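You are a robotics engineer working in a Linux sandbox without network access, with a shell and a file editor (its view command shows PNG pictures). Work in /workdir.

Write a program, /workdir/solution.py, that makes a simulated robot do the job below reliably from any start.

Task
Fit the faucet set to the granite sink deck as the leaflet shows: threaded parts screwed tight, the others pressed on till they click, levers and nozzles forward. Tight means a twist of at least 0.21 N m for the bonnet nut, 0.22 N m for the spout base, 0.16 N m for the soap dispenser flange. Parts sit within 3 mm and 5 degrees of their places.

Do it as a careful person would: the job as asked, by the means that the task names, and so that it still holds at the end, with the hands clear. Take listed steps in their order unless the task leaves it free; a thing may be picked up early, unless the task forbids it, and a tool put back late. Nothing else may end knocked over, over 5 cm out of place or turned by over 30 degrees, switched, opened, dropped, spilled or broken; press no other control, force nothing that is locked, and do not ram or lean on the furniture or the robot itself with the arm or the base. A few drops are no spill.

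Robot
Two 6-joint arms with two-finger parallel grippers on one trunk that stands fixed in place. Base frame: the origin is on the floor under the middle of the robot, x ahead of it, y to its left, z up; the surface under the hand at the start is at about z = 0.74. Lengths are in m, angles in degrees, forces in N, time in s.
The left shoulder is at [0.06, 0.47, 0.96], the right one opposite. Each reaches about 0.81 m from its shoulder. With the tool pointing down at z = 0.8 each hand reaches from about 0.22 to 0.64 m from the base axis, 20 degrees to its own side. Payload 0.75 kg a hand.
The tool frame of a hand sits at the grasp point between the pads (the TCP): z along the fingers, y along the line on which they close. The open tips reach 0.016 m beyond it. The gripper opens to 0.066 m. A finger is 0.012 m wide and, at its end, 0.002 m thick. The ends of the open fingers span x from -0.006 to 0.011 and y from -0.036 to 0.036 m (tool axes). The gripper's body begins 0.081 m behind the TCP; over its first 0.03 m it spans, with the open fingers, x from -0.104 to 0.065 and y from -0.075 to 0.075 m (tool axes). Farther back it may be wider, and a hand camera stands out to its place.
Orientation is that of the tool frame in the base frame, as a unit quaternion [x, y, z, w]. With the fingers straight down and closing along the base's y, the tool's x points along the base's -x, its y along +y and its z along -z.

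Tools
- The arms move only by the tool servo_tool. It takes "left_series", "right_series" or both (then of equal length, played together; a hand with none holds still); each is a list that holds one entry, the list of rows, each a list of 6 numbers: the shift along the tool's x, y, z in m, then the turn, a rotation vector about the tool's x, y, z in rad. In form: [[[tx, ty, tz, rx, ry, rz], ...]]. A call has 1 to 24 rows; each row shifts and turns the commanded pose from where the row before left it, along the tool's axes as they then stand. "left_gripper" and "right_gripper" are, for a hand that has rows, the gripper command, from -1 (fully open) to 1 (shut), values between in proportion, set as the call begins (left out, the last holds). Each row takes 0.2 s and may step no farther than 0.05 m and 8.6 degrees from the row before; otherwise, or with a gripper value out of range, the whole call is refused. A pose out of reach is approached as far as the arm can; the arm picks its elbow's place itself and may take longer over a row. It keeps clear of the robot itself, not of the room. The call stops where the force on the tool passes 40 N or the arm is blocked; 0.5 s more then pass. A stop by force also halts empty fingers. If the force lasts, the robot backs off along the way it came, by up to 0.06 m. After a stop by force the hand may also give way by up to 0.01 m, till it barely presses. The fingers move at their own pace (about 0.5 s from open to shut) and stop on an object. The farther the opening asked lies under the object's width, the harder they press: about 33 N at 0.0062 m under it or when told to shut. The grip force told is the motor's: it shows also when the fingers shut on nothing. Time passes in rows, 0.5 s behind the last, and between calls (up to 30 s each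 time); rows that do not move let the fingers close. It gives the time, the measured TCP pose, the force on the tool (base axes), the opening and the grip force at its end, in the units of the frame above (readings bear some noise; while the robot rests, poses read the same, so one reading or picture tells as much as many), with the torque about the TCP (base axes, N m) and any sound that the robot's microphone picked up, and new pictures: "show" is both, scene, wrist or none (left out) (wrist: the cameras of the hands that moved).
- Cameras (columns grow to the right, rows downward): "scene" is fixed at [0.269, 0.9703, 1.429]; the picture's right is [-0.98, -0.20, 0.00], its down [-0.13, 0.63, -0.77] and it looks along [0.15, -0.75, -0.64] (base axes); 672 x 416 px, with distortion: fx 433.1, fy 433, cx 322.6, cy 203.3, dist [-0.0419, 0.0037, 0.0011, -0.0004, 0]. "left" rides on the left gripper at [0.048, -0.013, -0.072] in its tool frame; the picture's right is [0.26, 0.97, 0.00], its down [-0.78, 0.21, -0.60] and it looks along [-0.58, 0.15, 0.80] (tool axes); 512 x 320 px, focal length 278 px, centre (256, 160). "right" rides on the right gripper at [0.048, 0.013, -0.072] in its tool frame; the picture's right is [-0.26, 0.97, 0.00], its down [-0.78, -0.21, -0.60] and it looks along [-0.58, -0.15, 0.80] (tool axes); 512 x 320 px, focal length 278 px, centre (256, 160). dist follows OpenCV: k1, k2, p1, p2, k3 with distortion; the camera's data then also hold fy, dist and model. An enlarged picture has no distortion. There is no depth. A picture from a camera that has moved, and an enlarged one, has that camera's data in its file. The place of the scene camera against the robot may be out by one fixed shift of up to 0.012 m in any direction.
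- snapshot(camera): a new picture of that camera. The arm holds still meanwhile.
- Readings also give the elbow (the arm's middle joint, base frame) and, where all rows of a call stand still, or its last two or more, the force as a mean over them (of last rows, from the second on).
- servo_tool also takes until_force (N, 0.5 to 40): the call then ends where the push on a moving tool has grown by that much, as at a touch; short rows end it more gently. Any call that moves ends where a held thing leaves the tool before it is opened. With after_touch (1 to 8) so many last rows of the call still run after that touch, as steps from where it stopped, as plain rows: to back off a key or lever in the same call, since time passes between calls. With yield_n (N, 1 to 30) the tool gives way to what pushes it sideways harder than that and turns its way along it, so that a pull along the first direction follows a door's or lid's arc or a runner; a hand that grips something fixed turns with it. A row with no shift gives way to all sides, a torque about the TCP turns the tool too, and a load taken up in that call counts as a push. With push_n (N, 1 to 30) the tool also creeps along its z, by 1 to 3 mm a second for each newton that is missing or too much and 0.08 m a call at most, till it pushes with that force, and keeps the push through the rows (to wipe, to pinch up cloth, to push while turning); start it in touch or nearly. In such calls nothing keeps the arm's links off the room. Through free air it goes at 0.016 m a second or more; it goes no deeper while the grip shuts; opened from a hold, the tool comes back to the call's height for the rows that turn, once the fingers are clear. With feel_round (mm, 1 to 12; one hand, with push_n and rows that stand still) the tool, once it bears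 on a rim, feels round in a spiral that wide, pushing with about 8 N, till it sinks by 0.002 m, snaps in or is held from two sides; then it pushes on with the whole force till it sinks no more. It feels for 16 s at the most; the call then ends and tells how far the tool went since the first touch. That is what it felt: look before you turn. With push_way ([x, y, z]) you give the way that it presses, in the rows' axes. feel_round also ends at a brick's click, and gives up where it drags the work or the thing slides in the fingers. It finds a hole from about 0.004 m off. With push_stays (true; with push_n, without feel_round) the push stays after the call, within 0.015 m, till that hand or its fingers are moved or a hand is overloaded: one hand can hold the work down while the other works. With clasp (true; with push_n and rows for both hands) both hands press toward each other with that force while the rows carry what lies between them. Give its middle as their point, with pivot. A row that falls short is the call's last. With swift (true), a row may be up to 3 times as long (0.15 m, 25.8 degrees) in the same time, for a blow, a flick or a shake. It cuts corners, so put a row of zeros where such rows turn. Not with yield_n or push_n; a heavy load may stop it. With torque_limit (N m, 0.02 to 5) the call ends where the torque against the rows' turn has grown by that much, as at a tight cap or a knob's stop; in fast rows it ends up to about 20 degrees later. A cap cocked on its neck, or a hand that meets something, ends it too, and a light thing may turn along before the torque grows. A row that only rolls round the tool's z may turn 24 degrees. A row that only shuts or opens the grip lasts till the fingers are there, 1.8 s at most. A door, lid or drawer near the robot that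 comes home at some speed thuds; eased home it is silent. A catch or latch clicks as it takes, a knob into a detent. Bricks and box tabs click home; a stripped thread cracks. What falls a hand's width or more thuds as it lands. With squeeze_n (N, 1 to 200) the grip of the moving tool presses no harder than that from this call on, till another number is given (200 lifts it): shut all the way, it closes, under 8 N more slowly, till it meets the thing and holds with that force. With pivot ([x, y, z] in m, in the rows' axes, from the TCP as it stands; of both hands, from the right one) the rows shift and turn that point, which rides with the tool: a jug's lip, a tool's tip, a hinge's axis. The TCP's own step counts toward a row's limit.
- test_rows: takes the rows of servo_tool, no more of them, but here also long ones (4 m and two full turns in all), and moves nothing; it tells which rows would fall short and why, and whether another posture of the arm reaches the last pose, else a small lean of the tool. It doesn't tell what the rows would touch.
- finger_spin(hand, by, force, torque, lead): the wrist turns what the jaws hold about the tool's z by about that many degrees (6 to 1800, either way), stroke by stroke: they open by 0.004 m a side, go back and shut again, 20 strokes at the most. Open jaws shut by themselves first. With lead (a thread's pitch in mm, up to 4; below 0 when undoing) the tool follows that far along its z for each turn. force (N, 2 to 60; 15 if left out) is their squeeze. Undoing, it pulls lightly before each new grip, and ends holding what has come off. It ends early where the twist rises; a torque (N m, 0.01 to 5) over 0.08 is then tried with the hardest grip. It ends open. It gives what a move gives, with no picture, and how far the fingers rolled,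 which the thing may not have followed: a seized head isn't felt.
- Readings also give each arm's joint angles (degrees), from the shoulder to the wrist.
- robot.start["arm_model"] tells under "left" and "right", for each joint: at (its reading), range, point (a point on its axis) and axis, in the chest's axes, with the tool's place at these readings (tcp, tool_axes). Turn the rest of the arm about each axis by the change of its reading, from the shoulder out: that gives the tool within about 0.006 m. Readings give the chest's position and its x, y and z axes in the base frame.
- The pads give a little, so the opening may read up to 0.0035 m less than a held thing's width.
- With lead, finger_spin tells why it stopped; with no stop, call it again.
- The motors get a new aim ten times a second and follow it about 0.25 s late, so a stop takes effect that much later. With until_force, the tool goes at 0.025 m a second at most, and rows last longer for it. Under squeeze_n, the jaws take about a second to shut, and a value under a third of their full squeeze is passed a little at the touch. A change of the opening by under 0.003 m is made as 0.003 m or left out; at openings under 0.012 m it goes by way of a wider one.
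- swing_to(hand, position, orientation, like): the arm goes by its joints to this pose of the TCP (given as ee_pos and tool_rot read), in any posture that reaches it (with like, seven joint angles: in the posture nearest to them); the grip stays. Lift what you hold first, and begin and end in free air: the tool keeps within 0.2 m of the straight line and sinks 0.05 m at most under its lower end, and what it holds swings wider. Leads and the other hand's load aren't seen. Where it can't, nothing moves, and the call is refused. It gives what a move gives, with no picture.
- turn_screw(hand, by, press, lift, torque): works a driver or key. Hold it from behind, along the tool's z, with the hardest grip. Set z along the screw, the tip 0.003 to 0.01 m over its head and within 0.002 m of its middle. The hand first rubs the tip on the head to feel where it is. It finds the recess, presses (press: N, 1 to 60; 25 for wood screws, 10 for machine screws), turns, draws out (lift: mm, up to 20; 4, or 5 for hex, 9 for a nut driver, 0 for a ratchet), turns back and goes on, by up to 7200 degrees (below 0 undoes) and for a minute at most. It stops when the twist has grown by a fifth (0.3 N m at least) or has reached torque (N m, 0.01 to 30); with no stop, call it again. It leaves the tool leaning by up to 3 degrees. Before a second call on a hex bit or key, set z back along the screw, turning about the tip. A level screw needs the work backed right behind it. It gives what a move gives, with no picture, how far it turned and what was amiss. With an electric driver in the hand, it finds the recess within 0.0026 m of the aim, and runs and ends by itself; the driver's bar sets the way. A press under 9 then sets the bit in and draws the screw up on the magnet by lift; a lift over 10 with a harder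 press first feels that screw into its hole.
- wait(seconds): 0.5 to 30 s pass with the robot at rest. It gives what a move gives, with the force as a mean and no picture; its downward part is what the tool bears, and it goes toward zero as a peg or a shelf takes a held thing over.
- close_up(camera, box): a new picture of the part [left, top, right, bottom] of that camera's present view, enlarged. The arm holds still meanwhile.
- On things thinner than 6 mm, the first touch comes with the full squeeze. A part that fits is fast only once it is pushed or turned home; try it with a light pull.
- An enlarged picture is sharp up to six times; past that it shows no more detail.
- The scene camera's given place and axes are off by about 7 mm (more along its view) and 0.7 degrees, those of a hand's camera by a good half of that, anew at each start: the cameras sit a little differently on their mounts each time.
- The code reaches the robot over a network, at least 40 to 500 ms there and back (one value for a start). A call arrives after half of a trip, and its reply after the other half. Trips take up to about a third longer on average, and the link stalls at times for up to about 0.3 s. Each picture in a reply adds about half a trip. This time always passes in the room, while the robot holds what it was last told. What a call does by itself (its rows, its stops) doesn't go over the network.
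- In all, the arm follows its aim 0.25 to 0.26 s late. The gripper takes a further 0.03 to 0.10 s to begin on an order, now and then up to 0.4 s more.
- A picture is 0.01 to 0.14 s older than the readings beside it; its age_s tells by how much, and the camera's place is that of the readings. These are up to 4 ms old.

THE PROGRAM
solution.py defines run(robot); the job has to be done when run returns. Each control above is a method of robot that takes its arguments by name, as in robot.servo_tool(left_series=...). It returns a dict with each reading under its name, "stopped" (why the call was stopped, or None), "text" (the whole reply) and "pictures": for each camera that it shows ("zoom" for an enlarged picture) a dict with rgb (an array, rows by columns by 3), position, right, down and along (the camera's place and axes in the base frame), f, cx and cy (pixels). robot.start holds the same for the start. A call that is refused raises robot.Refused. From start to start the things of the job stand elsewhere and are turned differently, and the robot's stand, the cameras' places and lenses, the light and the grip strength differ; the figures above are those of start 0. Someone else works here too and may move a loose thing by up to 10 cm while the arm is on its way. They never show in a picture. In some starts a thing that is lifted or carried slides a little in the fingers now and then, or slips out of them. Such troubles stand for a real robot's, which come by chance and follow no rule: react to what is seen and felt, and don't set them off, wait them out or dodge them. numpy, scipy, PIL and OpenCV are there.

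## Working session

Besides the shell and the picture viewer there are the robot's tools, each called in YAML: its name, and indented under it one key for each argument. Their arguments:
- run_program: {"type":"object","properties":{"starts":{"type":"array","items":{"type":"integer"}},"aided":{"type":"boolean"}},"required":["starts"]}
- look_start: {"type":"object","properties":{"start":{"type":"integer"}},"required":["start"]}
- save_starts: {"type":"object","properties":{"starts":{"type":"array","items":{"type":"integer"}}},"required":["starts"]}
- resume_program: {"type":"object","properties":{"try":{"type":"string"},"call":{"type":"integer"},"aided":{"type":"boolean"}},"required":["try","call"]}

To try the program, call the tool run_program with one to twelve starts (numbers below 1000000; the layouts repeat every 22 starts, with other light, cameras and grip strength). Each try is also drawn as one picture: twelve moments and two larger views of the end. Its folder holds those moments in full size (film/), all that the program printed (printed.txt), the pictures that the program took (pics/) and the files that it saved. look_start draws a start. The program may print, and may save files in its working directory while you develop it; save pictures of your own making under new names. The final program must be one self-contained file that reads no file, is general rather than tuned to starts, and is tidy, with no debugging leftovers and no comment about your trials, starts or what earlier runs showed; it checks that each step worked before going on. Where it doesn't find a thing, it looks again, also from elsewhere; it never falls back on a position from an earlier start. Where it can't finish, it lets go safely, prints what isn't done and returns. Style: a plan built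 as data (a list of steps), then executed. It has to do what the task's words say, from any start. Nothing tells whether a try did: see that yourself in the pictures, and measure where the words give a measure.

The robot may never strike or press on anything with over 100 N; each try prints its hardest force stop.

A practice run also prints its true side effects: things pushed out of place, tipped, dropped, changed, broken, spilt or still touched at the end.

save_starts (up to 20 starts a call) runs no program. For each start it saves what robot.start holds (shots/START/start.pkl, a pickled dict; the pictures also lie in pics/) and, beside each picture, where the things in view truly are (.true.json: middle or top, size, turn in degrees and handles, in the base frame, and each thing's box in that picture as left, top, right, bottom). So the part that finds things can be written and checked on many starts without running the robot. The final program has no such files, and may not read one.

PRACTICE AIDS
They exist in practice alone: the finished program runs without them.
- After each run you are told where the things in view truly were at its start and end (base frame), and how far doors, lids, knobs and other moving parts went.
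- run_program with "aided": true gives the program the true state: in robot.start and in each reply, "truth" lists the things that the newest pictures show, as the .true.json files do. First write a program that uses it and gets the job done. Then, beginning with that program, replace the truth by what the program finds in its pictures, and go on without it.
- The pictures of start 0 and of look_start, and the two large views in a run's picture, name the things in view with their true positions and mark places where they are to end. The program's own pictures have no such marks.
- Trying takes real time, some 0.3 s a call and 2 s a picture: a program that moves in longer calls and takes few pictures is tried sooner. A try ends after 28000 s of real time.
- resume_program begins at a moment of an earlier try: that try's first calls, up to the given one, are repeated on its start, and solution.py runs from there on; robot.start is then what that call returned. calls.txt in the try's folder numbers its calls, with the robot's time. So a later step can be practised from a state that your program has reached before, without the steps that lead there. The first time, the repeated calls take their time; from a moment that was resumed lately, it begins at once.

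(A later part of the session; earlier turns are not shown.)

```bash
cd /workdir; wc -c src/*.py; cat src/00_head.py src/10_arm.py
```

```text
  2982 src/00_head.py
 12274 src/10_arm.py
 12677 src/15_shapes.py
 10413 src/20_view.py
  7768 src/30_fit.py
  6204 src/40_scene.py
  6376 src/45_find.py
  8847 src/50_grasp.py
 10316 src/60_route.py
 11114 src/70_work.py
 12796 src/72_survey.py
  1937 src/75_plan.py
 14155 src/80_fitter.py
  5391 src/85_deck.py
  4432 src/90_job.py
127682 total
"""Fits the faucet set to the granite sink deck.

The robot first calibrates both arms and hand cameras from overlapping pictures of the table, and finds
the deck and the parts by matching shape models to those pictures. It then works through PLAN. Each part
is looked at again, grasped with a tool tilt that can reach its station, measured in the fingers, pressed
or screwed home, and checked. Lengths are in m and angles in rad, unless a name says otherwise.
"""
import copy
import itertools
import math
import operator
from dataclasses import dataclass

import cv2
import numpy as np
from scipy import ndimage
from scipy.optimize import linear_sum_assignment
from scipy.spatial import ConvexHull, cKDTree
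from scipy.spatial.transform import Rotation

MM = 0.001
DEG = math.pi / 180
UP = np.array([0.0, 0.0, 1.0])
TABLE = 0.74


class Failed(Exception):
    """A step did not work."""


class Lost(Failed):
    """A thing is not where it was last seen."""


# ---------------------------------------------------------------- poses (4 x 4 matrices)

def turn(axis, angle):
    """Pose that turns about x (0), y (1) or z (2); the angle may be an array."""
    angle = np.asarray(angle, float)
    pose = np.broadcast_to(np.eye(4), angle.shape + (4, 4)).copy()
    i, j = (axis + 1) % 3, (axis + 2) % 3
    pose[..., i, i] = pose[..., j, j] = np.cos(angle)
    pose[..., j, i] = np.sin(angle)
    pose[..., i, j] = -np.sin(angle)
    return pose


def shift(x=0.0, y=0.0, z=0.0):
    offset = np.stack(np.broadcast_arrays(x, y, z), -1)
    pose = np.broadcast_to(np.eye(4), offset.shape[:-1] + (4, 4)).copy()
    pose[..., :3, 3] = offset
    return pose


def from_step(step):
    """Pose from six numbers: a shift and a rotation vector."""
    step = np.asarray(step)
    pose = shift(step[..., 0], step[..., 1], step[..., 2])
    pose[..., :3, :3] = Rotation.from_rotvec(step[..., 3:]).as_matrix()
    return pose


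def to_step(pose):
    return np.r_[pose[:3, 3], Rotation.from_matrix(pose[:3, :3]).as_rotvec()]


def inverse(pose):
    return np.linalg.inv(pose)


def about(frame, motion):
    """A motion that is given in a frame, as seen from outside."""
    return frame @ motion @ inverse(frame)


def apply(pose, points):
    return points @ np.swapaxes(pose[..., :3, :3], -1, -2) + pose[..., None, :3, 3]


def unit(vectors):
    return vectors / np.maximum(np.linalg.norm(vectors, axis=-1, keepdims=True), 1e-12)


def thinned(points, spacing):
    return points[np.unique(np.floor(points / spacing), axis=0, return_index=True)[1]]


def wrap(angle, period=2 * math.pi):
    return (angle + period / 2) % period - period / 2


def heading(pose):
    return math.atan2(pose[1, 0], pose[0, 0])


def angle_between(a, b):
    return math.acos(np.clip(unit(a) @ unit(b), -1, 1))


def hand_down(yaw, tilt):
    """Tool orientation: fingers down, then leaning by tilt so that they point along the bearing yaw."""
    return turn(2, yaw) @ turn(1, math.pi - np.asarray(tilt))
# ---------------------------------------------------------------- arms

GRIP_OPEN = 0.066
STILL = [0.0] * 6
# How far a joint stays behind its command: by friction, by friction for each N m of load, and by sagging under it.
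FRICTION = np.array([0.13, 0.43, 0.33, 0.1, 0.17, 0.17]) * DEG
FRICTION_BY_LOAD = np.array([0, 0.085, 0, 0, 0, 0]) * DEG
SAG = np.array([0, 0.18, 0.09, 0.5, 0.5, 0]) * DEG
REVERSAL = np.array([0.3, 0.08, 0.3, 0.3, 0.3, 0.3]) * DEG
STIFFNESS = np.array([155, 250, 330, 50, 100, 20])


class Arm:
    """One arm. Joint vectors are true angles: the readings plus the calibrated offsets and sag."""

    def __init__(self, robot, name):
        self.robot, self.name = robot, name
        self.side = 1 if name == "left" else -1
        model = robot.start["arm_model"][name]
        self.used = [i for i, (low, high) in enumerate(model["range"]) if high > low]
        self.signs = np.array([-self.side, 1, 1, -self.side, 1, -self.side])
        self.limits = np.radians(model["range"])[self.used] + np.outer([5, 1.5, 5, 5, 5, 5], [1, -1]) * DEG
        shoulder, elbow, wrist = np.array(model["point"])[self.used][[1, 2, 4]]
        self.shoulder = shoulder + robot.start["chest position"]
        self.upper = np.linalg.norm(elbow - shoulder)
        self.fore = np.linalg.norm(wrist - elbow)
        self.hand = np.linalg.norm(model["tcp"] - wrist)
        self.crank = angle_between(elbow - shoulder, UP) - model["at"][self.used[1]] * DEG
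        self.errors, self.clicks = np.zeros(len(ERROR_SPREAD)), 0
        self.note(robot.start)
        self.goal, self.way, self.trim, self.push = self.q, np.zeros(6), np.zeros(3), 0.0
        self.aim, self.aim_known, self.cut_short = self.aim_for(self.goal), False, False
        self.grip = -1.0
        self.sample = View(self, robot.start["pictures"][name])

    # -- kinematics

    def chain(self, q):
        """Frames of the six joints and of the tool; q may be an array of joint vectors."""
        q = np.moveaxis(np.asarray(q), -1, 0)
        base = shift(*self.shoulder) @ turn(2, q[0])
        upper = base @ turn(1, q[1])
        elbow = upper @ shift(self.upper * math.sin(self.crank), 0, self.upper * math.cos(self.crank)) @ turn(1, q[2])
        fore = elbow @ shift(z=self.fore) @ turn(2, q[3])
        wrist = fore @ turn(1, q[4])
        roll = wrist @ turn(2, q[5])
        return base, upper, elbow, fore, wrist, roll, roll @ shift(z=self.hand)

    def solve(self, tool, near=None):
        """Joint angles for tool poses (NaN where out of reach), with the wrist posture closest to near."""
        wrist = tool[..., :3, 3] - self.hand * tool[..., :3, 2] - self.shoulder
        cosine = ((wrist ** 2).sum(-1) - self.upper ** 2 - self.fore ** 2) / (2 * self.upper * self.fore)
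        bend = np.arccos(np.where(np.abs(cosine) <= 1, cosine, np.nan))
        bearing = np.arctan2(wrist[..., 1], wrist[..., 0])
        lean = (np.arctan2(np.hypot(wrist[..., 0], wrist[..., 1]), wrist[..., 2])
                - np.arctan2(self.fore * np.sin(bend), self.upper + self.fore * np.cos(bend)))
        rest = turn(1, -lean - bend) @ turn(2, -bearing) @ tool
        q = np.stack([bearing, lean - self.crank, bend + self.crank, np.arctan2(rest[..., 1, 2], rest[..., 0, 2]),
                      np.arccos(np.clip(rest[..., 2, 2], -1, 1)), np.arctan2(rest[..., 2, 1], -rest[..., 2, 0])], -1)
        flipped = wrap(q * [1, 1, 1, 1, -1, 1] + [0, 0, 0, math.pi, 0, math.pi])
        if near is None:
            flip = np.abs(q[..., 3]) > 115 * DEG
        else:
            flip = np.abs(wrap(flipped - near)[..., 3]) < np.abs(wrap(q - near)[..., 3])
        return np.where(flip[..., None], flipped, q)

    def reaches(self, q):
        """Within the joint limits, and with the elbow neither stretched nor folded."""
        inside = ((q > self.limits[:, 0]) & (q < self.limits[:, 1])).all(-1)
        return inside & (q[..., 2] > self.crank + 16 * DEG) & (q[..., 2] < 155 * DEG)

    def comfortable(self, q):
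        """Within reach, and away from the straight wrist."""
        return self.reaches(q) & (np.abs(q[..., 4]) > 14 * DEG)

    def axes(self, q):
        frames = self.chain(q)
        return (np.array([frame[:3, 3] for frame in frames[:6]]),
                np.array([frame[:3, k] for frame, k in zip(frames, (2, 1, 1, 2, 1, 2))]), frames[-1])

    def levers(self, q):
        """How far the tool sinks for a unit turn of each joint."""
        pivots, axes, tool = self.axes(q)
        return -np.cross(axes, tool[:3, 3] - pivots)[:, 2]

    def loads(self, q):
        """Rough torque of the arm's own weight on each joint (N m)."""
        pivots, axes, tool = self.axes(q)
        weights = [(1, (pivots[1] + pivots[2]) / 2, 8.0), (2, (pivots[2] + pivots[4]) / 2, 8.0),
                   (5, pivots[4] + 0.09 * tool[:3, 2] - 0.01 * tool[:3, 0], 9.0)]
        return np.array([sum(axes[j] @ np.cross(middle - pivots[j], -weight * UP)
                             for link, middle, weight in weights if link >= j) for j in range(6)])

    def reading_error(self, read):
        loads = self.loads(read)
        return self.errors[:6] + self.errors[6:12] * loads + self.errors[12:18] * np.tanh(loads / 0.05)

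    @property
    def q(self):
        return self.read + self.reading_error(self.read)

    @property
    def pose(self):
        return self.chain(self.q)[-1]

    @property
    def target(self):
        """The pose at which the tool is meant to be."""
        return self.chain(self.goal)[-1]

    @property
    def give(self):
        """How far the tool yields upward for each newton."""
        return (self.levers(self.goal) ** 2 / STIFFNESS).sum()

    # -- motion

    def note(self, reply):
        """Takes over the readings of a reply."""
        self.reply = reply
        tool = shift(*reply[self.name + "_ee_pos"])
        tool[:3, :3] = Rotation.from_quat(reply[self.name + "_tool_rot"]).as_matrix()
        coarse = np.radians(reply[self.name + "_joint angles"])[self.used] * self.signs
        pivots, axes, rough = self.axes(coarse)
        moves = np.cross(axes, rough[:3, 3] - pivots).T
        self.read = coarse + moves.T @ np.linalg.solve(moves @ moves.T + 0.01 * np.eye(3), tool[:3, 3] - rough[:3, 3])
        self.force = np.array(reply.get(self.name + "_mean force", reply[self.name + "_wrist_force"]))
        self.torque = np.array(reply[self.name + "_torque"])
        self.gap = reply[self.name + "_finger_gap"]
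        sounds = reply.get("heard") or ""
        self.clicks += sounds.count("snap") + sounds.count("click") - sounds.count("pop")
        return reply

    def aim_for(self, q):
        """The pose to command so that the soft joints, moving their present way, get to q."""
        loads = self.loads(q)
        lead = (FRICTION + FRICTION_BY_LOAD * np.abs(loads)) * self.way - SAG * loads
        lead += self.levers(q) * self.push / STIFFNESS
        return shift(*self.trim) @ self.chain(q - self.reading_error(q - self.errors[:6]) + lead)[-1]

    def call(self, rows, **options):
        """One servo call. If it is cut short, the robot's command goes on from the measured pose."""
        reply = self.note(self.robot.servo_tool(**{self.name + "_series": [rows], self.name + "_gripper": self.grip}, **options))
        self.cut_short = bool(reply["stopped"]) or "out of reach" in reply["text"]
        if self.cut_short:
            self.goal, self.aim, self.aim_known, self.push = self.q, self.chain(self.read)[-1], False, 0.0
        return reply

    def play(self, path, rest=2, show="none", **options):
        """Moves through joint vectors that lie close together, one row for each."""
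        rows = []
        for q in path:
            self.way = np.clip(self.way + (q - self.goal) / REVERSAL, -1, 1)
            if self.push:
                self.way[1:3] = np.sign(self.push)
            self.goal, aim = q, self.aim_for(q)
            step = to_step(inverse(self.aim) @ aim)
            count = int(max(np.linalg.norm(step[:3]) / 0.048, np.linalg.norm(step[3:]) / (8.4 * DEG))) + 1
            poses = [from_step(step * k / count) for k in range(count + 1)]
            rows += [to_step(inverse(a) @ b).tolist() for a, b in zip(poses, poses[1:])]
            self.aim = aim
        rows += [STILL] * rest
        for first in range(-(-len(rows) % 24), len(rows), 24):
            self.call(rows[max(first, 0):first + 24], show=show if first + 24 == len(rows) else "none", **options)
            if self.cut_short:
                break
        return self.reply

    def journey(self, path, **options):
        """Like play, but swings through the stretches with a straight wrist, which rows can't always pass."""
        straight = np.abs(np.array(path)[:, 4]) < 10 * DEG
        if not straight.any() or straight[-1]:
            return self.play(path, **options)
        first = straight.argmax()
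        after = first + straight[first:].argmin()
        self.play(path[:first])
        if not self.cut_short:
            self.swing(path[after])
            self.journey(path[after:], **options)
        return self.reply

    def legs(self, vias):
        """Joint vectors from the present goal through the vias, about a row apart."""
        path = [self.goal]
        for q in vias:
            tools = self.chain(np.linspace(path[-1], q, 9))[-1]
            steps = np.array([to_step(step) for step in inverse(tools[:-1]) @ tools[1:]])
            rows = max(np.linalg.norm(steps[:, :3], axis=1).max() / 0.04, np.linalg.norm(steps[:, 3:], axis=1).max() / (7.5 * DEG))
            path += list(np.linspace(path[-1], q, int(8 * rows) + 2)[1:])
        return path[1:]

    def through(self, tools):
        """Joint vectors for a series of tool poses."""
        path = [self.goal]
        for tool in tools:
            path.append(self.solve(tool, path[-1]))
        if np.isnan(path).any():
            raise Failed("out of reach")
        return path[1:]

    def glide(self, tool, step=0.012, **options):
        """Moves the tool in a straight line."""
        start = self.target
        change = to_step(inverse(start) @ tool)
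        count = int(max(np.linalg.norm(change[:3]), np.linalg.norm(change[3:]) * 0.15) / step) + 1
        return self.play(self.through([start @ from_step(change * (k + 1) / count) for k in range(count)]), **options)

    def learn_trim(self, gain=(0.7, 0.7, 0.7)):
        """Corrects the following commands by what the arm now falls short of its goal."""
        self.trim = self.trim + np.multiply(gain, (self.target - self.pose)[:3, 3])

    def approach(self, tool, way, **options):
        """Comes up to a pose along a way, with stops at which the aim is corrected."""
        for distance in (0.016, 0.006):
            self.glide(shift(*-distance * way) @ tool, step=0.008)
            self.learn_trim()
        return self.glide(tool, step=0.004, **options)

    def creep(self, tool):
        """Edges the tool to a place close by. Only the trim changes, so that no joint jumps as it turns back."""
        for _ in range(8):
            miss = (tool - self.pose)[:3, 3]
            if np.linalg.norm(miss) < 0.55 * MM or self.cut_short:
                break
            self.trim = self.trim + 0.7 * miss
            self.play([self.goal], rest=1)

    def swing(self, q):
        """Goes to q by the joints, which also makes the commanded pose known again."""
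        self.trim, self.push = np.zeros(3), 0.0
        aim = self.aim_for(q)
        like = np.zeros(7)
        like[self.used] = np.degrees(q * self.signs)
        self.note(self.robot.swing_to(hand=self.name, position=aim[:3, 3].tolist(), like=like.tolist(),
                                      orientation=Rotation.from_matrix(aim[:3, :3]).as_quat().tolist()))
        self.goal, self.aim, self.aim_known = q, aim, True

    def set_gap(self, gap):
        self.grip = float(np.clip(1 - 2 * gap / GRIP_OPEN, -1, 1))

    def fingers(self, gap, **options):
        self.set_gap(gap)
        return self.call([STILL] * 2, **options)

    def view(self):
        """The picture that came with the last move, or a new one."""
        if self.name not in self.reply["pictures"]:
            self.call([STILL], show="wrist")
        return View(self, self.reply["pictures"][self.name])
```

```bash
cd /workdir; cat src/70_work.py src/75_plan.py
```

```text
# ---------------------------------------------------------------- handling parts

LIFTS = np.array([25, 50, 90, 140, 200, 260]) * MM
FOUND = 0.25
PADS = shift(3 * MM, 0, 9 * MM)


def corners(shape):
    return np.array(list(itertools.product(*zip(shape.low, shape.high))))


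class Handler:
    """Moves one arm at a time, takes parts and lets go of them."""

    def __init__(self, robot):
        self.arms = [Arm(robot, "left"), Arm(robot, "right")]
        self.scene = Scene()
        self.router = Router(self.scene, self.arms)
        self.random = np.random.default_rng(0)
        self.arm = None
        self.load = self.hold = self.grip = None

    # -- getting about

    def use(self, arm):
        if self.arm is not arm:
            self.park()
        self.arm = arm

    def park(self):
        self.travel(shift(0.22, 0.55 * self.arm.side, 1.12) @ hand_down(0, 0))

    def clear(self, path, relief, margin=3):
        """Whether the hand and its load keep clear of all things along a path of joint vectors."""
        points = self.scene.hand.points(self.arm.gap)
        if self.load:
            points = np.vstack([points, apply(self.hold, self.load.shape.sparse)])
        else:
            points = np.vstack([points, self.scene.hand.points((1 - self.arm.grip) / 2 * GRIP_OPEN)[:-len(self.scene.hand.body)]])
        points = apply(self.arm.chain(path)[-1], points)
        return (points[..., 2].min() > relief.table + relief.margins[margin] and points[..., 0].min() > 0.02
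                and not relief.touches(points, margin).any())

    def column(self, q, relief):
        """Joint vectors that lift the hand from q stage by stage, drawn towards the shoulder as far as the reach demands."""
        arm, stages, drawn = self.arm, [q], 0.0
        tool = arm.chain(q)[-1]
        inward = unit((arm.shoulder - tool[:3, 3]) * [1, 1, 0])
        for lift in LIFTS:
            draws = drawn + np.arange(0, 0.1, 0.005)
            options = arm.solve(shift(*(lift * UP + draws[:, None] * inward).T) @ tool, stages[-1])
            fine = np.flatnonzero(arm.reaches(options))
            if not len(fine) or self.clear(stages[-1][None], relief, 1) and not self.clear(np.linspace(stages[-1], options[fine[0]], 4), relief, 0):
                break
            stages, drawn = stages + [options[fine[0]]], draws[fine[0]]
        return stages

    def way_to(self, start, end, relief):
        """Via points that go up from the start, across and down to the end; None if there are none."""
        ups, downs = self.column(start, relief), self.column(end, relief)
        for i, j in sorted(itertools.product(range(len(ups)), range(len(downs))), key=sum):
            near = np.abs(ups[i] - downs[j]).max() < 15 * DEG
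            if self.clear(np.linspace(ups[i], downs[j], 8 if near else 30), relief, 2 if near else 3):
                return ups[1:i + 1] + ups[i:i + 1] * (i > 0) + downs[j:j + 1] * (j > 0) + downs[j::-1]
        return None

    def travel(self, tool, **options):
        arm, relief = self.arm, self.scene.relief(self.load)
        end = arm.solve(tool)
        if np.isnan(end).any():
            raise Failed("out of reach")
        if not arm.aim_known:
            arm.swing(arm.goal)
        vias = self.way_to(arm.goal, end, relief)
        if vias is None:
            home = arm.solve(shift(0.3, 0.25 * arm.side, 1.1) @ hand_down(-0.5 * arm.side, 0.2))
            halves = self.way_to(arm.goal, home, relief), self.way_to(home, end, relief)
            if None in halves:
                raise Failed("no free way")
            vias = halves[0] + halves[1]
        arm.trim = np.zeros(3)
        arm.journey(arm.legs(vias), **options)
        self.feel_load()
        if arm.cut_short:
            raise Lost("the arm was stopped on its way")

    def standoff(self, tool):
        """The tool pose drawn back along the fingers until the hand is clear of all things."""
        relief = self.scene.relief()
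        for distance in (0.025, 0.04, 0.06, 0.08, 0.11):
            back = tool @ shift(z=-distance)
            if self.clear(self.arm.solve(back, self.arm.solve(tool))[None], relief, 2):
                break
        return back

    # -- looking

    @staticmethod
    def places_near(tool, rises):
        """Tool poses above and behind the given one, and how far off each is."""
        back = unit(tool[:3, 0] * [1, 1, 0])
        offsets = np.array(list(itertools.product(range(-45, 130, 15), range(-30, 35, 15), rises))) * MM
        offsets = offsets @ [back, np.cross(UP, back), UP]
        return list(zip(shift(*offsets.T) @ tool, 4 * np.linalg.norm(offsets, axis=1)))

    def cameras(self, arm, yaws, tilts):
        """Tool poses at the origin, and for each the place of the camera and its free line of sight."""
        tools = hand_down(yaws * DEG, tilts * DEG) @ turn(0, self.random.uniform(-15, 15, len(yaws)) * DEG)
        cameras = tools @ inverse(arm.sample.tool) @ arm.sample.pose
        return tools, cameras[:, :3, 3], unit(cameras[:, :3, 2] - 0.15 * cameras[:, :3, 1])

    def places_round(self, thing):
        """Tool poses of any orientation that look obliquely at a thing, and how awkward each is."""
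        arm, count = self.arm, 900
        tools, eyes, sights = self.cameras(arm, self.random.uniform(-180, 180, count), self.random.uniform(-75, 35, count))
        farther = self.random.uniform(0, 0.1, count)
        tools = shift(*(thing.middle - eyes - (0.11 + 1.5 * thing.shape.radius + farther)[:, None] * sights).T) @ tools
        awkward = 0.5 + 1.5 * farther + 0.5 * np.abs(sights[:, 2] + 0.72)
        return list(zip(*(values[arm.comfortable(arm.solve(tools))] for values in (tools, awkward))))

    def lookout(self, places, points, blockers=(), margin=3):
        """Of (tool pose, cost), the free pose from which the camera best sees the points past the fingers and the load."""
        arm, relief = self.arm, self.scene.relief(self.load)
        view = arm.sample.with_gap(arm.gap if self.load else (1 - arm.grip) / 2 * GRIP_OPEN)
        views = [view.within(view.tool @ inverse(tool)) for tool, _ in places]
        hopes = np.array([moved.shows(points).mean() - cost for moved, (_, cost) in zip(views, places)])
        options = []
        for index in np.argsort(-hopes):
            if options and (len(options) > 50 or hopes[index] < max(options, key=MERIT)[0]):
                break
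            tool, cost = places[index]
            q = arm.solve(tool)
            if arm.comfortable(q) and self.clear(q[None], relief, margin):
                in_front = list(blockers) + ([(self.load.shape, tool @ self.hold)] if self.load else [])
                options.append((views[index].shows(points, in_front).mean() - cost, tool))
        if not options:
            raise Failed("no place to look from")
        return max(options, key=MERIT)[1]

    def look_at(self, thing, tool=None):
        """A view of the thing, from near a tool pose if that shows enough of it."""
        points = apply(thing.pose, thing.shape.sparse)
        places = self.places_round(thing) + (self.places_near(tool, (30, 50, 70, 100)) if tool is not None else [])
        self.arm.set_gap(GRIP_OPEN)
        self.travel(self.lookout(places, points[::len(points) // 60 + 1], self.scene.around(thing.middle, thing)), show="wrist")
        return self.arm.view()

    def sight(self, thing, view):
        """Corrects the pose of a resting thing."""
        lean = 0.2 if thing.pose[2, 2] > 0.999 and thing.kind != "spout" else 1.5
        pose, score = locate(thing.shape, thing.pose, [view], (3.5, 3.5, 1.2, lean, lean, 5),
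                             others=self.scene.around(thing.middle, thing))
        if score < FOUND:
            raise Lost(f"the {thing.kind} is not where it was")
        thing.pose = pose

    def measure_hold(self):
        """Finds how the load lies in the fingers, as far as it can be seen."""
        arm, load = self.arm, self.load
        view = arm.view().enlarged(apply(arm.pose @ self.hold, corners(load.shape)))
        others = [(shape, inverse(view.tool) @ pose) for shape, pose in self.scene.around(view.tool[:3, 3], load)]
        guesses = [(0.06, (1.2, 0.4, 1.2, 1, 1.5, 1), PADS), (0, (3.5, 0.4, 3.5, 1.5, 7, 2), PADS)]
        if not self.router.grasps(load).round:
            guesses.append((0, (1, 1, 1, 1, 1, 9), self.hold @ shift(z=self.grip.low * MM)))
        squashed = np.diag([1, arm.gap / (self.grip.width * MM) if self.grip.soft else 1, 1, 1]) @ self.hold
        fits = [(locate(load.shape, squashed, [view.within(view.tool)], spread, frame, others), favour) for favour, spread, frame in guesses]
        (fitted, score), _ = max(fits, key=lambda fit: fit[0][1] + fit[1])
        if 0 < score < FOUND:
            raise Failed(f"the {load.kind} lies badly in the fingers")
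        self.hold = fitted @ inverse(squashed) @ self.hold

    def feel_load(self):
        if self.load and self.arm.gap < max(self.grip.width - 6, 2) * MM:
            kind, self.load = self.load.kind, None
            raise Lost(f"the {kind} is not in the fingers")

    # -- taking and letting go

    def aim_at(self, thing, move):
        """Looks at a thing from near the grasp; returns False if it has shifted so far that the move has to be planned anew."""
        self.use(move.arm)
        planned = thing.pose @ move.grasp
        self.sight(thing, self.look_at(thing, planned))
        return np.linalg.norm((thing.pose @ move.grasp - planned)[:3, 3]) < 5 * MM

    def grab(self, thing, move):
        arm, tool = self.arm, thing.pose @ move.grasp
        arm.set_gap(move.grip.gap)
        self.travel(self.standoff(tool))
        arm.approach(tool, tool[:3, 2])
        if arm.cut_short or (arm.target - arm.pose)[:3, 3] @ tool[:3, 2] > 5 * MM:
            raise Lost(f"the fingers met something on their way to the {thing.kind}")
        arm.fingers(0, squeeze_n=move.grip.squeeze)
        self.load, self.hold, self.grip = thing, inverse(arm.pose) @ thing.pose, move.grip
        self.hold[1, 3], arm.clicks = inverse(move.grasp)[1, 3], 0
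        self.feel_load()

    def lift(self):
        self.arm.glide(shift(z=0.048) @ self.arm.target, step=0.008, show="wrist")
        self.feel_load()
        self.measure_hold()

    def let_go(self):
        arm = self.arm
        if self.load.loose:
            self.load.pose = arm.pose @ self.hold
        self.load = None
        arm.fingers(self.grip.gap)
        if not arm.aim_known:
            arm.swing(arm.q)
        arm.glide(self.standoff(arm.target), step=0.008)

    def set_down(self, pose):
        thing, tool = self.load, pose @ inverse(self.hold)
        self.travel(shift(z=0.03) @ tool)
        self.arm.approach(shift(z=-MM) @ tool, -UP)
        self.let_go()
        thing.pose = shift(*((thing.pose - pose)[:3, 3] * [1, 1, 0])) @ pose

    def pick_up(self, thing, move):
        """Takes and lifts a thing; returns False if the move has to be planned anew."""
        if not self.aim_at(thing, move):
            return False
        self.grab(thing, move)
        self.lift()
        return True
# ---------------------------------------------------------------- the plan

@dataclass(frozen=True)
class Step:
    """A part and its station, and how it is fastened there.

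    Three heights over the deck (mm) tell where the part first meets its seat, how far it slides in under a
    light touch, and where it is home. It is screwed to a twist (N m), or pressed with up to a push (N), till it
    clicks if it has a catch. A ring is hooked on at a slant, and a part that swivels can still be turned in its seat.
    """
    part: str
    station: str
    entry: float
    slides: float
    seat: float
    twist: float = 0.0
    push: float = 33.0
    clicks: bool = False
    ring: bool = False
    swivels: bool = False


PLAN = [
    Step("gasket", "spout stud", 25, 12, 0, push=12, ring=True),
    Step("blue cartridge", "cold valve", 22, 18.5, 1),
    Step("red cartridge", "hot valve", 22, 18.5, 1),
    Step("spout base", "spout stud", 25, 8, 3, twist=0.22),
    Step("nut", "cold valve", 25, 21, 13, twist=0.21),
    Step("nut", "hot valve", 25, 21, 13, twist=0.21),
    Step("escutcheon", "cold valve", 29, 0, 0, push=12),
    Step("escutcheon", "hot valve", 29, 0, 0, push=12),
    Step("cold lever", "cold valve", 57, 43, 37, clicks=True),
    Step("hot lever", "hot valve", 57, 43, 37, clicks=True),
    Step("blue button", "cold valve", 69, 65.5, 62, clicks=True),
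    Step("red button", "hot valve", 69, 65.5, 62, clicks=True),
    Step("cap", "air gap body", 34, 28, 22, clicks=True),
    Step("cover", "air gap body", 38, 8, 0, clicks=True),
    Step("flange", "soap stud", 15, 8, 0, twist=0.16),
    Step("holder", "sprayer hole", 0, -8, -14, clicks=True),
    Step("pump", "soap stud", 4, -28, -28, push=10),
    Step("pump head", "soap stud", 50, 45, 39, clicks=True, swivels=True),
    Step("sprayer", "sprayer hole", 26, -4, -4, push=10, swivels=True),
    Step("spout", "spout stud", 43, 19, 14, clicks=True),
]
```

```bash
cd /workdir; cat src/80_fitter.py
```

```text
# ---------------------------------------------------------------- fitting parts to the deck

TWIST_FRICTION = 0.1


class Fitter(Surveyor):
    """Sets parts into their seats, fastens them and checks them."""

    def follow_deck(self, views, point, others=()):
        """Corrects the place of the deck and of all on it by views of a point's surroundings; returns the correction."""
        error, score = locate(self.scene.assembly(), np.eye(4), views, (2, 2, 1.2, 0.15, 0.15, 0.4), shift(*point), others)
        if 0 < score < FOUND:
            raise Lost("the deck is not where it was")
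        moved = shift(*apply(error, point[None])[0]) @ turn(2, heading(error)) @ shift(*-point)
        self.scene.move_deck(moved)
        return moved

    def seated(self, step, thing):
        """The pose of a part in its seat, turned as it is now."""
        home = self.home(step)
        return home @ turn(2, heading(inverse(home) @ thing.pose))

    def in_line(self, step, thing):
        """Whether a part is on its station, and so straight that a push can bring it home."""
        offset = np.linalg.norm((thing.pose - self.home(step))[:2, 3])
        return offset < 4 * MM and angle_between(thing.pose[:3, 2], UP) < (20 if step.ring else 5) * DEG

    def headroom(self, step):
        """Height over its seat from which a part is clear of all that stands at its station."""
        home = self.home(step)
        return max(apply(thing.pose, thing.shape.surface)[:, 2].max() for thing in self.scene.things
                   if not thing.loose and np.linalg.norm((thing.pose - home)[:2, 3]) < 0.01) - home[2, 3]

    def line_up(self, step, goal):
        """Brings the load near its seat, and returns the goal as seen from there."""
        arm, mouth = self.arm, shift(z=self.headroom(step)) @ goal
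        rim = apply(mouth, lathe((14, -8), (14, 0), (7, 0), sides=12)[0].reshape(-1, 3))
        self.travel(self.lookout(self.places_near(mouth @ inverse(self.hold), (20, 35, 50, 65)), rim, margin=1), show="wrist")
        view = arm.view()
        self.measure_hold()
        return self.follow_deck([view, view.enlarged(rim)], mouth[:3, 3], [(self.load.shape, view.tool @ self.hold)]) @ goal

    def enter(self, step, seat):
        """Feels for the mouth of the seat with light touches, and returns the tool's seated pose as felt, or None."""
        arm, top, entry = self.arm, self.headroom(step), (step.entry - step.seat) * MM
        inside = ((step.entry + step.slides) / 2 - step.seat) * MM
        stops = np.r_[top + 0.018, np.linspace(top + 0.01, entry + 0.004, 2 + int((top - entry) / 0.008))]
        spots = np.stack(np.meshgrid(*[np.linspace(-5, 5, 21) * MM] * 2), -1)
        chance, spot = np.exp(-0.5 * (spots ** 2).sum(-1) / (1.3 * MM) ** 2), np.zeros(2)
        for _ in range(5):
            aim = shift(*spot) @ seat
            for height in stops:
                arm.glide(shift(z=height) @ aim, step=0.006)
                if (arm.pose - arm.target)[2, 3] > 6 * MM:
                    break
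                arm.learn_trim((0.7, 0.7, 0.5))
            tried = (arm.pose - seat)[:2, 3]
            if self.press(aim, 8, inside - 1.2 * MM) < inside:
                return shift(*(arm.pose - seat)[:2, 3]) @ seat
            chance *= 1 - 0.85 * np.exp(-(((spots - tried) ** 2).sum(-1) / (1.3 * MM) ** 2) ** 2)
            spot = spots.reshape(-1, 2)[ndimage.gaussian_filter(chance, 2).argmax()]
            arm.push = 0
            arm.glide(shift(z=top + 0.024) @ aim)
        return None

    def hook(self, step, goal):
        """Hooks a slanting ring on its stud by the low side, rolls it level about that, and lets it fall.

        A ring tips in the fingers at the least touch, so it would jam if it were lowered straight.
        """
        arm, closing = self.arm, (goal @ inverse(self.hold))[:3, 1]
        goal = self.line_up(step, about(goal, from_step(np.r_[0, 0, 0, -RING_TILT * closing @ goal[:3, :3]])) @ goal)
        ahead, steepest = -unit(goal[:3, 2] * [1, 1, 0]), 0.0
        tool = shift(*((step.entry - step.seat) * UP - 4 * ahead) * MM) @ goal @ inverse(self.hold)
        for height in (24, 16, 10):
            arm.glide(shift(z=height * MM) @ tool, step=0.006)
            arm.learn_trim((0.6, 0.6, 0.6))
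        arm.glide(shift(z=6 * MM) @ tool)
        for height in (5.5, 2.5, 0):
            arm.creep(shift(z=height * MM) @ tool)
        for _ in range(13):
            self.measure_hold()
            slant = math.asin(-(arm.pose @ self.hold)[:3, 2] @ ahead)
            if slant < 7 * DEG or arm.cut_short:
                break
            steepest = max(steepest, slant)
            tool = shift(*(-1.4 * UP if slant < steepest - 2.5 * DEG else 1.2 * ahead - 0.5 * UP) * MM) @ tool
            arm.creep(tool)
        ring = self.load
        self.let_go()
        ring.pose = self.home(step)
        return True

    def face(self, goal):
        """Turns the load about its axis until it points as the goal does; returns the turn."""
        arm, turned = self.arm, np.eye(4)
        for _ in range(3):
            self.measure_hold()
            pose = arm.pose @ self.hold
            error = heading(inverse(pose) @ goal)
            if abs(error) < 1.2 * DEG:
                break
            fix = about(shift(*pose[:3, 3]), turn(2, error))
            arm.glide(fix @ arm.target, step=0.003, show="wrist")
            turned = fix @ turned
        return turned

    def press(self, seat, force, depth=-1):
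        """Pushes straight down until the tool is below the depth or sinks no more; returns its height over the seat.

        What the tool stays behind its command is asked of the joints as a force, so that the push does not slant.
        """
        arm = self.arm
        now, trim, clicks = arm.pose[2, 3] - seat[2, 3], arm.trim, arm.clicks
        height = min(arm.target[2, 3] - seat[2, 3] - arm.push * arm.give, now)
        for _ in range(40):
            before, limit = now, now - 0.003 - force * arm.give
            height = max(height - 0.004 - min(arm.push, 4) * arm.give, limit)
            level = max(height, now - 0.003)
            arm.learn_trim((0.55, 0.55, 0))
            arm.push = (level - height) / arm.give + 0.1
            arm.glide(shift(z=level) @ seat, step=0.003)
            now = arm.pose[2, 3] - seat[2, 3]
            if arm.cut_short or arm.clicks > clicks or now < depth or height == limit and before - now < 0.4 * MM:
                break
        arm.trim = trim
        self.feel_load()
        return now

    def ease(self):
        """Takes the push off."""
        arm = self.arm
        arm.push = 0
        arm.glide(shift(z=(arm.pose - arm.target)[2, 3] - MM) @ arm.target)

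    def pull_off(self):
        """Pulls the load straight up until its catch lets go."""
        arm, start = self.arm, self.arm.target
        for arm.push in range(-4, -37, -4):
            arm.glide(shift(z=0.003) @ start, step=0.003)
            if arm.cut_short or (arm.pose - start)[2, 3] > 0.008:
                break
        arm.push = 0

    def stroke(self, pose):
        """The least and the greatest angle by which the hand can go round a part at this pose."""
        arm, hand, relief = self.arm, self.scene.hand, self.scene.relief(self.load)
        angles = np.arange(-130, 131, 5) * DEG
        tools = pose @ turn(2, angles) @ inverse(self.hold)
        q = arm.solve(tools, arm.goal)
        free = arm.comfortable(q) & np.isfinite(relief.crowding(apply(tools, hand.points(self.grip.gap)), hand.margins))
        smooth = np.abs(np.diff(q, axis=0)).max(1) < 16 * DEG
        low = high = len(angles) // 2
        while high - low < 24:
            ways = [(abs(q[new, 5]), new) for new, link in ((low - 1, low - 1), (high + 1, high))
                    if 0 <= new < len(angles) and free[new] and smooth[link]]
            if not ways:
                break
            low, high = min(low, min(ways)[1]), max(high, min(ways)[1])
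        return angles[low], angles[high]

    def screw(self, step, seat):
        """Turns the load home stroke by stroke, then tightens it in small steps; returns the twist reached."""
        arm = self.arm
        self.press(seat, 3)
        self.ease()
        pose = shift(z=2 * MM) @ seat @ self.hold
        low, high = self.stroke(pose)
        period = 2 * math.pi / self.grip.sides if self.grip.sides else 5 * DEG

        def go_round(start, end, height=0.0, pace=7.5 * DEG, **options):
            angles = np.linspace(start, end, int(abs(end - start) / pace) + 2)[1:]
            arm.play(arm.through(shift(z=height) @ pose @ turn(2, angles) @ inverse(self.hold)), **options)

        def regrip(start, end):
            arm.fingers(self.grip.gap)
            if not arm.aim_known:
                arm.swing(arm.solve(pose @ turn(2, start) @ inverse(self.hold), arm.goal))
            go_round(start, end)
            arm.learn_trim((0.5, 0.5, 0.5))
            arm.fingers(0)
            return end

        angle, turned, twists = 0.0, 0.0, None
        while turned < 5.5 * 2 * math.pi:
            if angle < low + DEG or not arm.aim_known:
                angle = regrip(angle, angle + (high - angle + DEG) // period * period)
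            elif twists is None:
                go_round(angle, low, -1.5 * MM, 6 * DEG, rest=0, torque_limit=0.15)
                reached = heading(inverse(pose) @ arm.pose @ self.hold) if arm.cut_short else low
                angle, turned, twists = reached, turned + max(angle - reached, 5 * DEG), [] if arm.cut_short else None
            else:
                go_round(angle, angle - 3 * DEG, -MM, rest=1)
                angle, twists = angle - 3 * DEG, twists + [arm.torque[2] - TWIST_FRICTION]
                if twists[-1] > 1.7 * step.twist or len(twists) > 12 and max(twists) > 1.15 * step.twist:
                    return max(twists)
                if len(twists) > 12:
                    twists = None
        raise Failed("the thread does not take")

    def insert(self, step, goal):
        """Sets the load into the mouth of its seat, and returns the tool's seated pose."""
        self.arm.clicks = 0
        for _ in range(3):
            goal = self.line_up(step, goal)
            seat = self.enter(step, goal @ inverse(self.hold))
            if seat is not None:
                return self.face(goal) @ seat if family(step.part) in KEYED else seat
        raise Failed(f"the {step.part} does not go in")

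    def fasten(self, step, seat):
        """Screws or presses the load home and lets go of it; returns whether it was felt or heard to get fast."""
        arm, twist = self.arm, 0.0
        if step.twist:
            twist = self.screw(step, seat)
        else:
            if arm.clicks < 1 or not step.clicks:
                self.press(seat, step.push, -12 * MM)
            self.ease()
        self.let_go()
        return twist >= step.twist and (arm.clicks > 0 or not step.clicks)

    def fasten_again(self, step, thing):
        """Presses on the top of a part that is not home yet, or else takes hold of it anew."""
        if family(step.part) not in TOPS:
            move = self.router.regrasp(thing, bool(step.twist))
            self.aim_at(thing, move)
            self.grab(thing, move)
            return self.fasten(step, shift(z=(self.home(step) - thing.pose)[2, 3]) @ self.arm.target) or not step.twist
        top = apply(thing.pose, thing.shape.surface)[:, 2].max() - thing.shape.high[2] - self.home(step)[2, 3]
        thing.pose = self.seated(step, thing)
        move = self.router.push_on(thing)
        self.use(move.arm)
        arm = self.arm
        self.follow_deck([self.look_at(thing, shift(z=top) @ thing.pose @ move.grasp)], thing.middle, [(thing.shape, shift(z=top) @ thing.pose)])
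        seat = self.seated(step, thing) @ move.grasp
        arm.set_gap(move.grip.gap)
        self.travel(shift(z=top + 0.03) @ seat)
        arm.approach(shift(z=top + 2 * MM) @ seat, -UP)
        self.press(seat, step.push, -6 * MM)
        self.ease()
        arm.glide(shift(z=top + 0.03) @ seat)
        return True

    def straighten(self, step, thing):
        """Turns a part in its seat towards the front."""
        move = self.router.next_turn(thing, self.home(step))
        if self.aim_at(thing, move):
            self.grab(thing, move)
            arm, start, angle = self.arm, self.arm.target, heading(inverse(thing.pose) @ move.pose)
            angles = np.linspace(0, angle, int(abs(angle) / (4 * DEG)) + 3)[1:]
            arm.play(arm.through(about(thing.pose, turn(2, angles)) @ start), show="wrist")
            self.face(move.pose)
            self.let_go()

    def inspect(self, step, thing, tool):
        """Finds the pose of a part on its station, if it can from near a tool pose."""
        view = self.look_at(thing, tool)
        self.follow_deck([view], thing.pose[:3, 3], [(thing.shape, thing.pose)])
        expected = self.seated(step, thing)
        details = corners(thing.shape) if thing.shape.radius < 0.08 else np.array(list(itertools.product((-0.02, 0.02), (-0.02, 0.02), (0, 0.06))))
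        views, others = [view, view.enlarged(apply(expected, details))], self.scene.around(thing.middle, thing)
        spread = (0.4, 0.4, 3, 0.7, 0.7, 1 if self.router.grasps(thing).round else 10)
        pose, score = locate(thing.shape, expected, views, spread, expected, others)
        if step.ring:
            cocked = shift(z=16 * MM) @ expected
            pose, score = max((pose, score), locate(thing.shape, cocked, views, (1, 1, 4, 11, 11, 0.1), cocked, others, tries=6), key=lambda fit: fit[1])
        if score < FOUND:
            raise Lost(f"the {step.part} is not on its station")
        thing.pose = pose

    def check(self, step, thing):
        """Looks at a part on its station, and returns its height over its seat and its turn from forward."""
        try:
            self.inspect(step, thing, self.arm.target)
        except Lost:
            self.inspect(step, thing, None)
        home = self.home(step)
        return (thing.pose - home)[2, 3], heading(inverse(home) @ thing.pose) if family(step.part) in KEYED else 0.0
```

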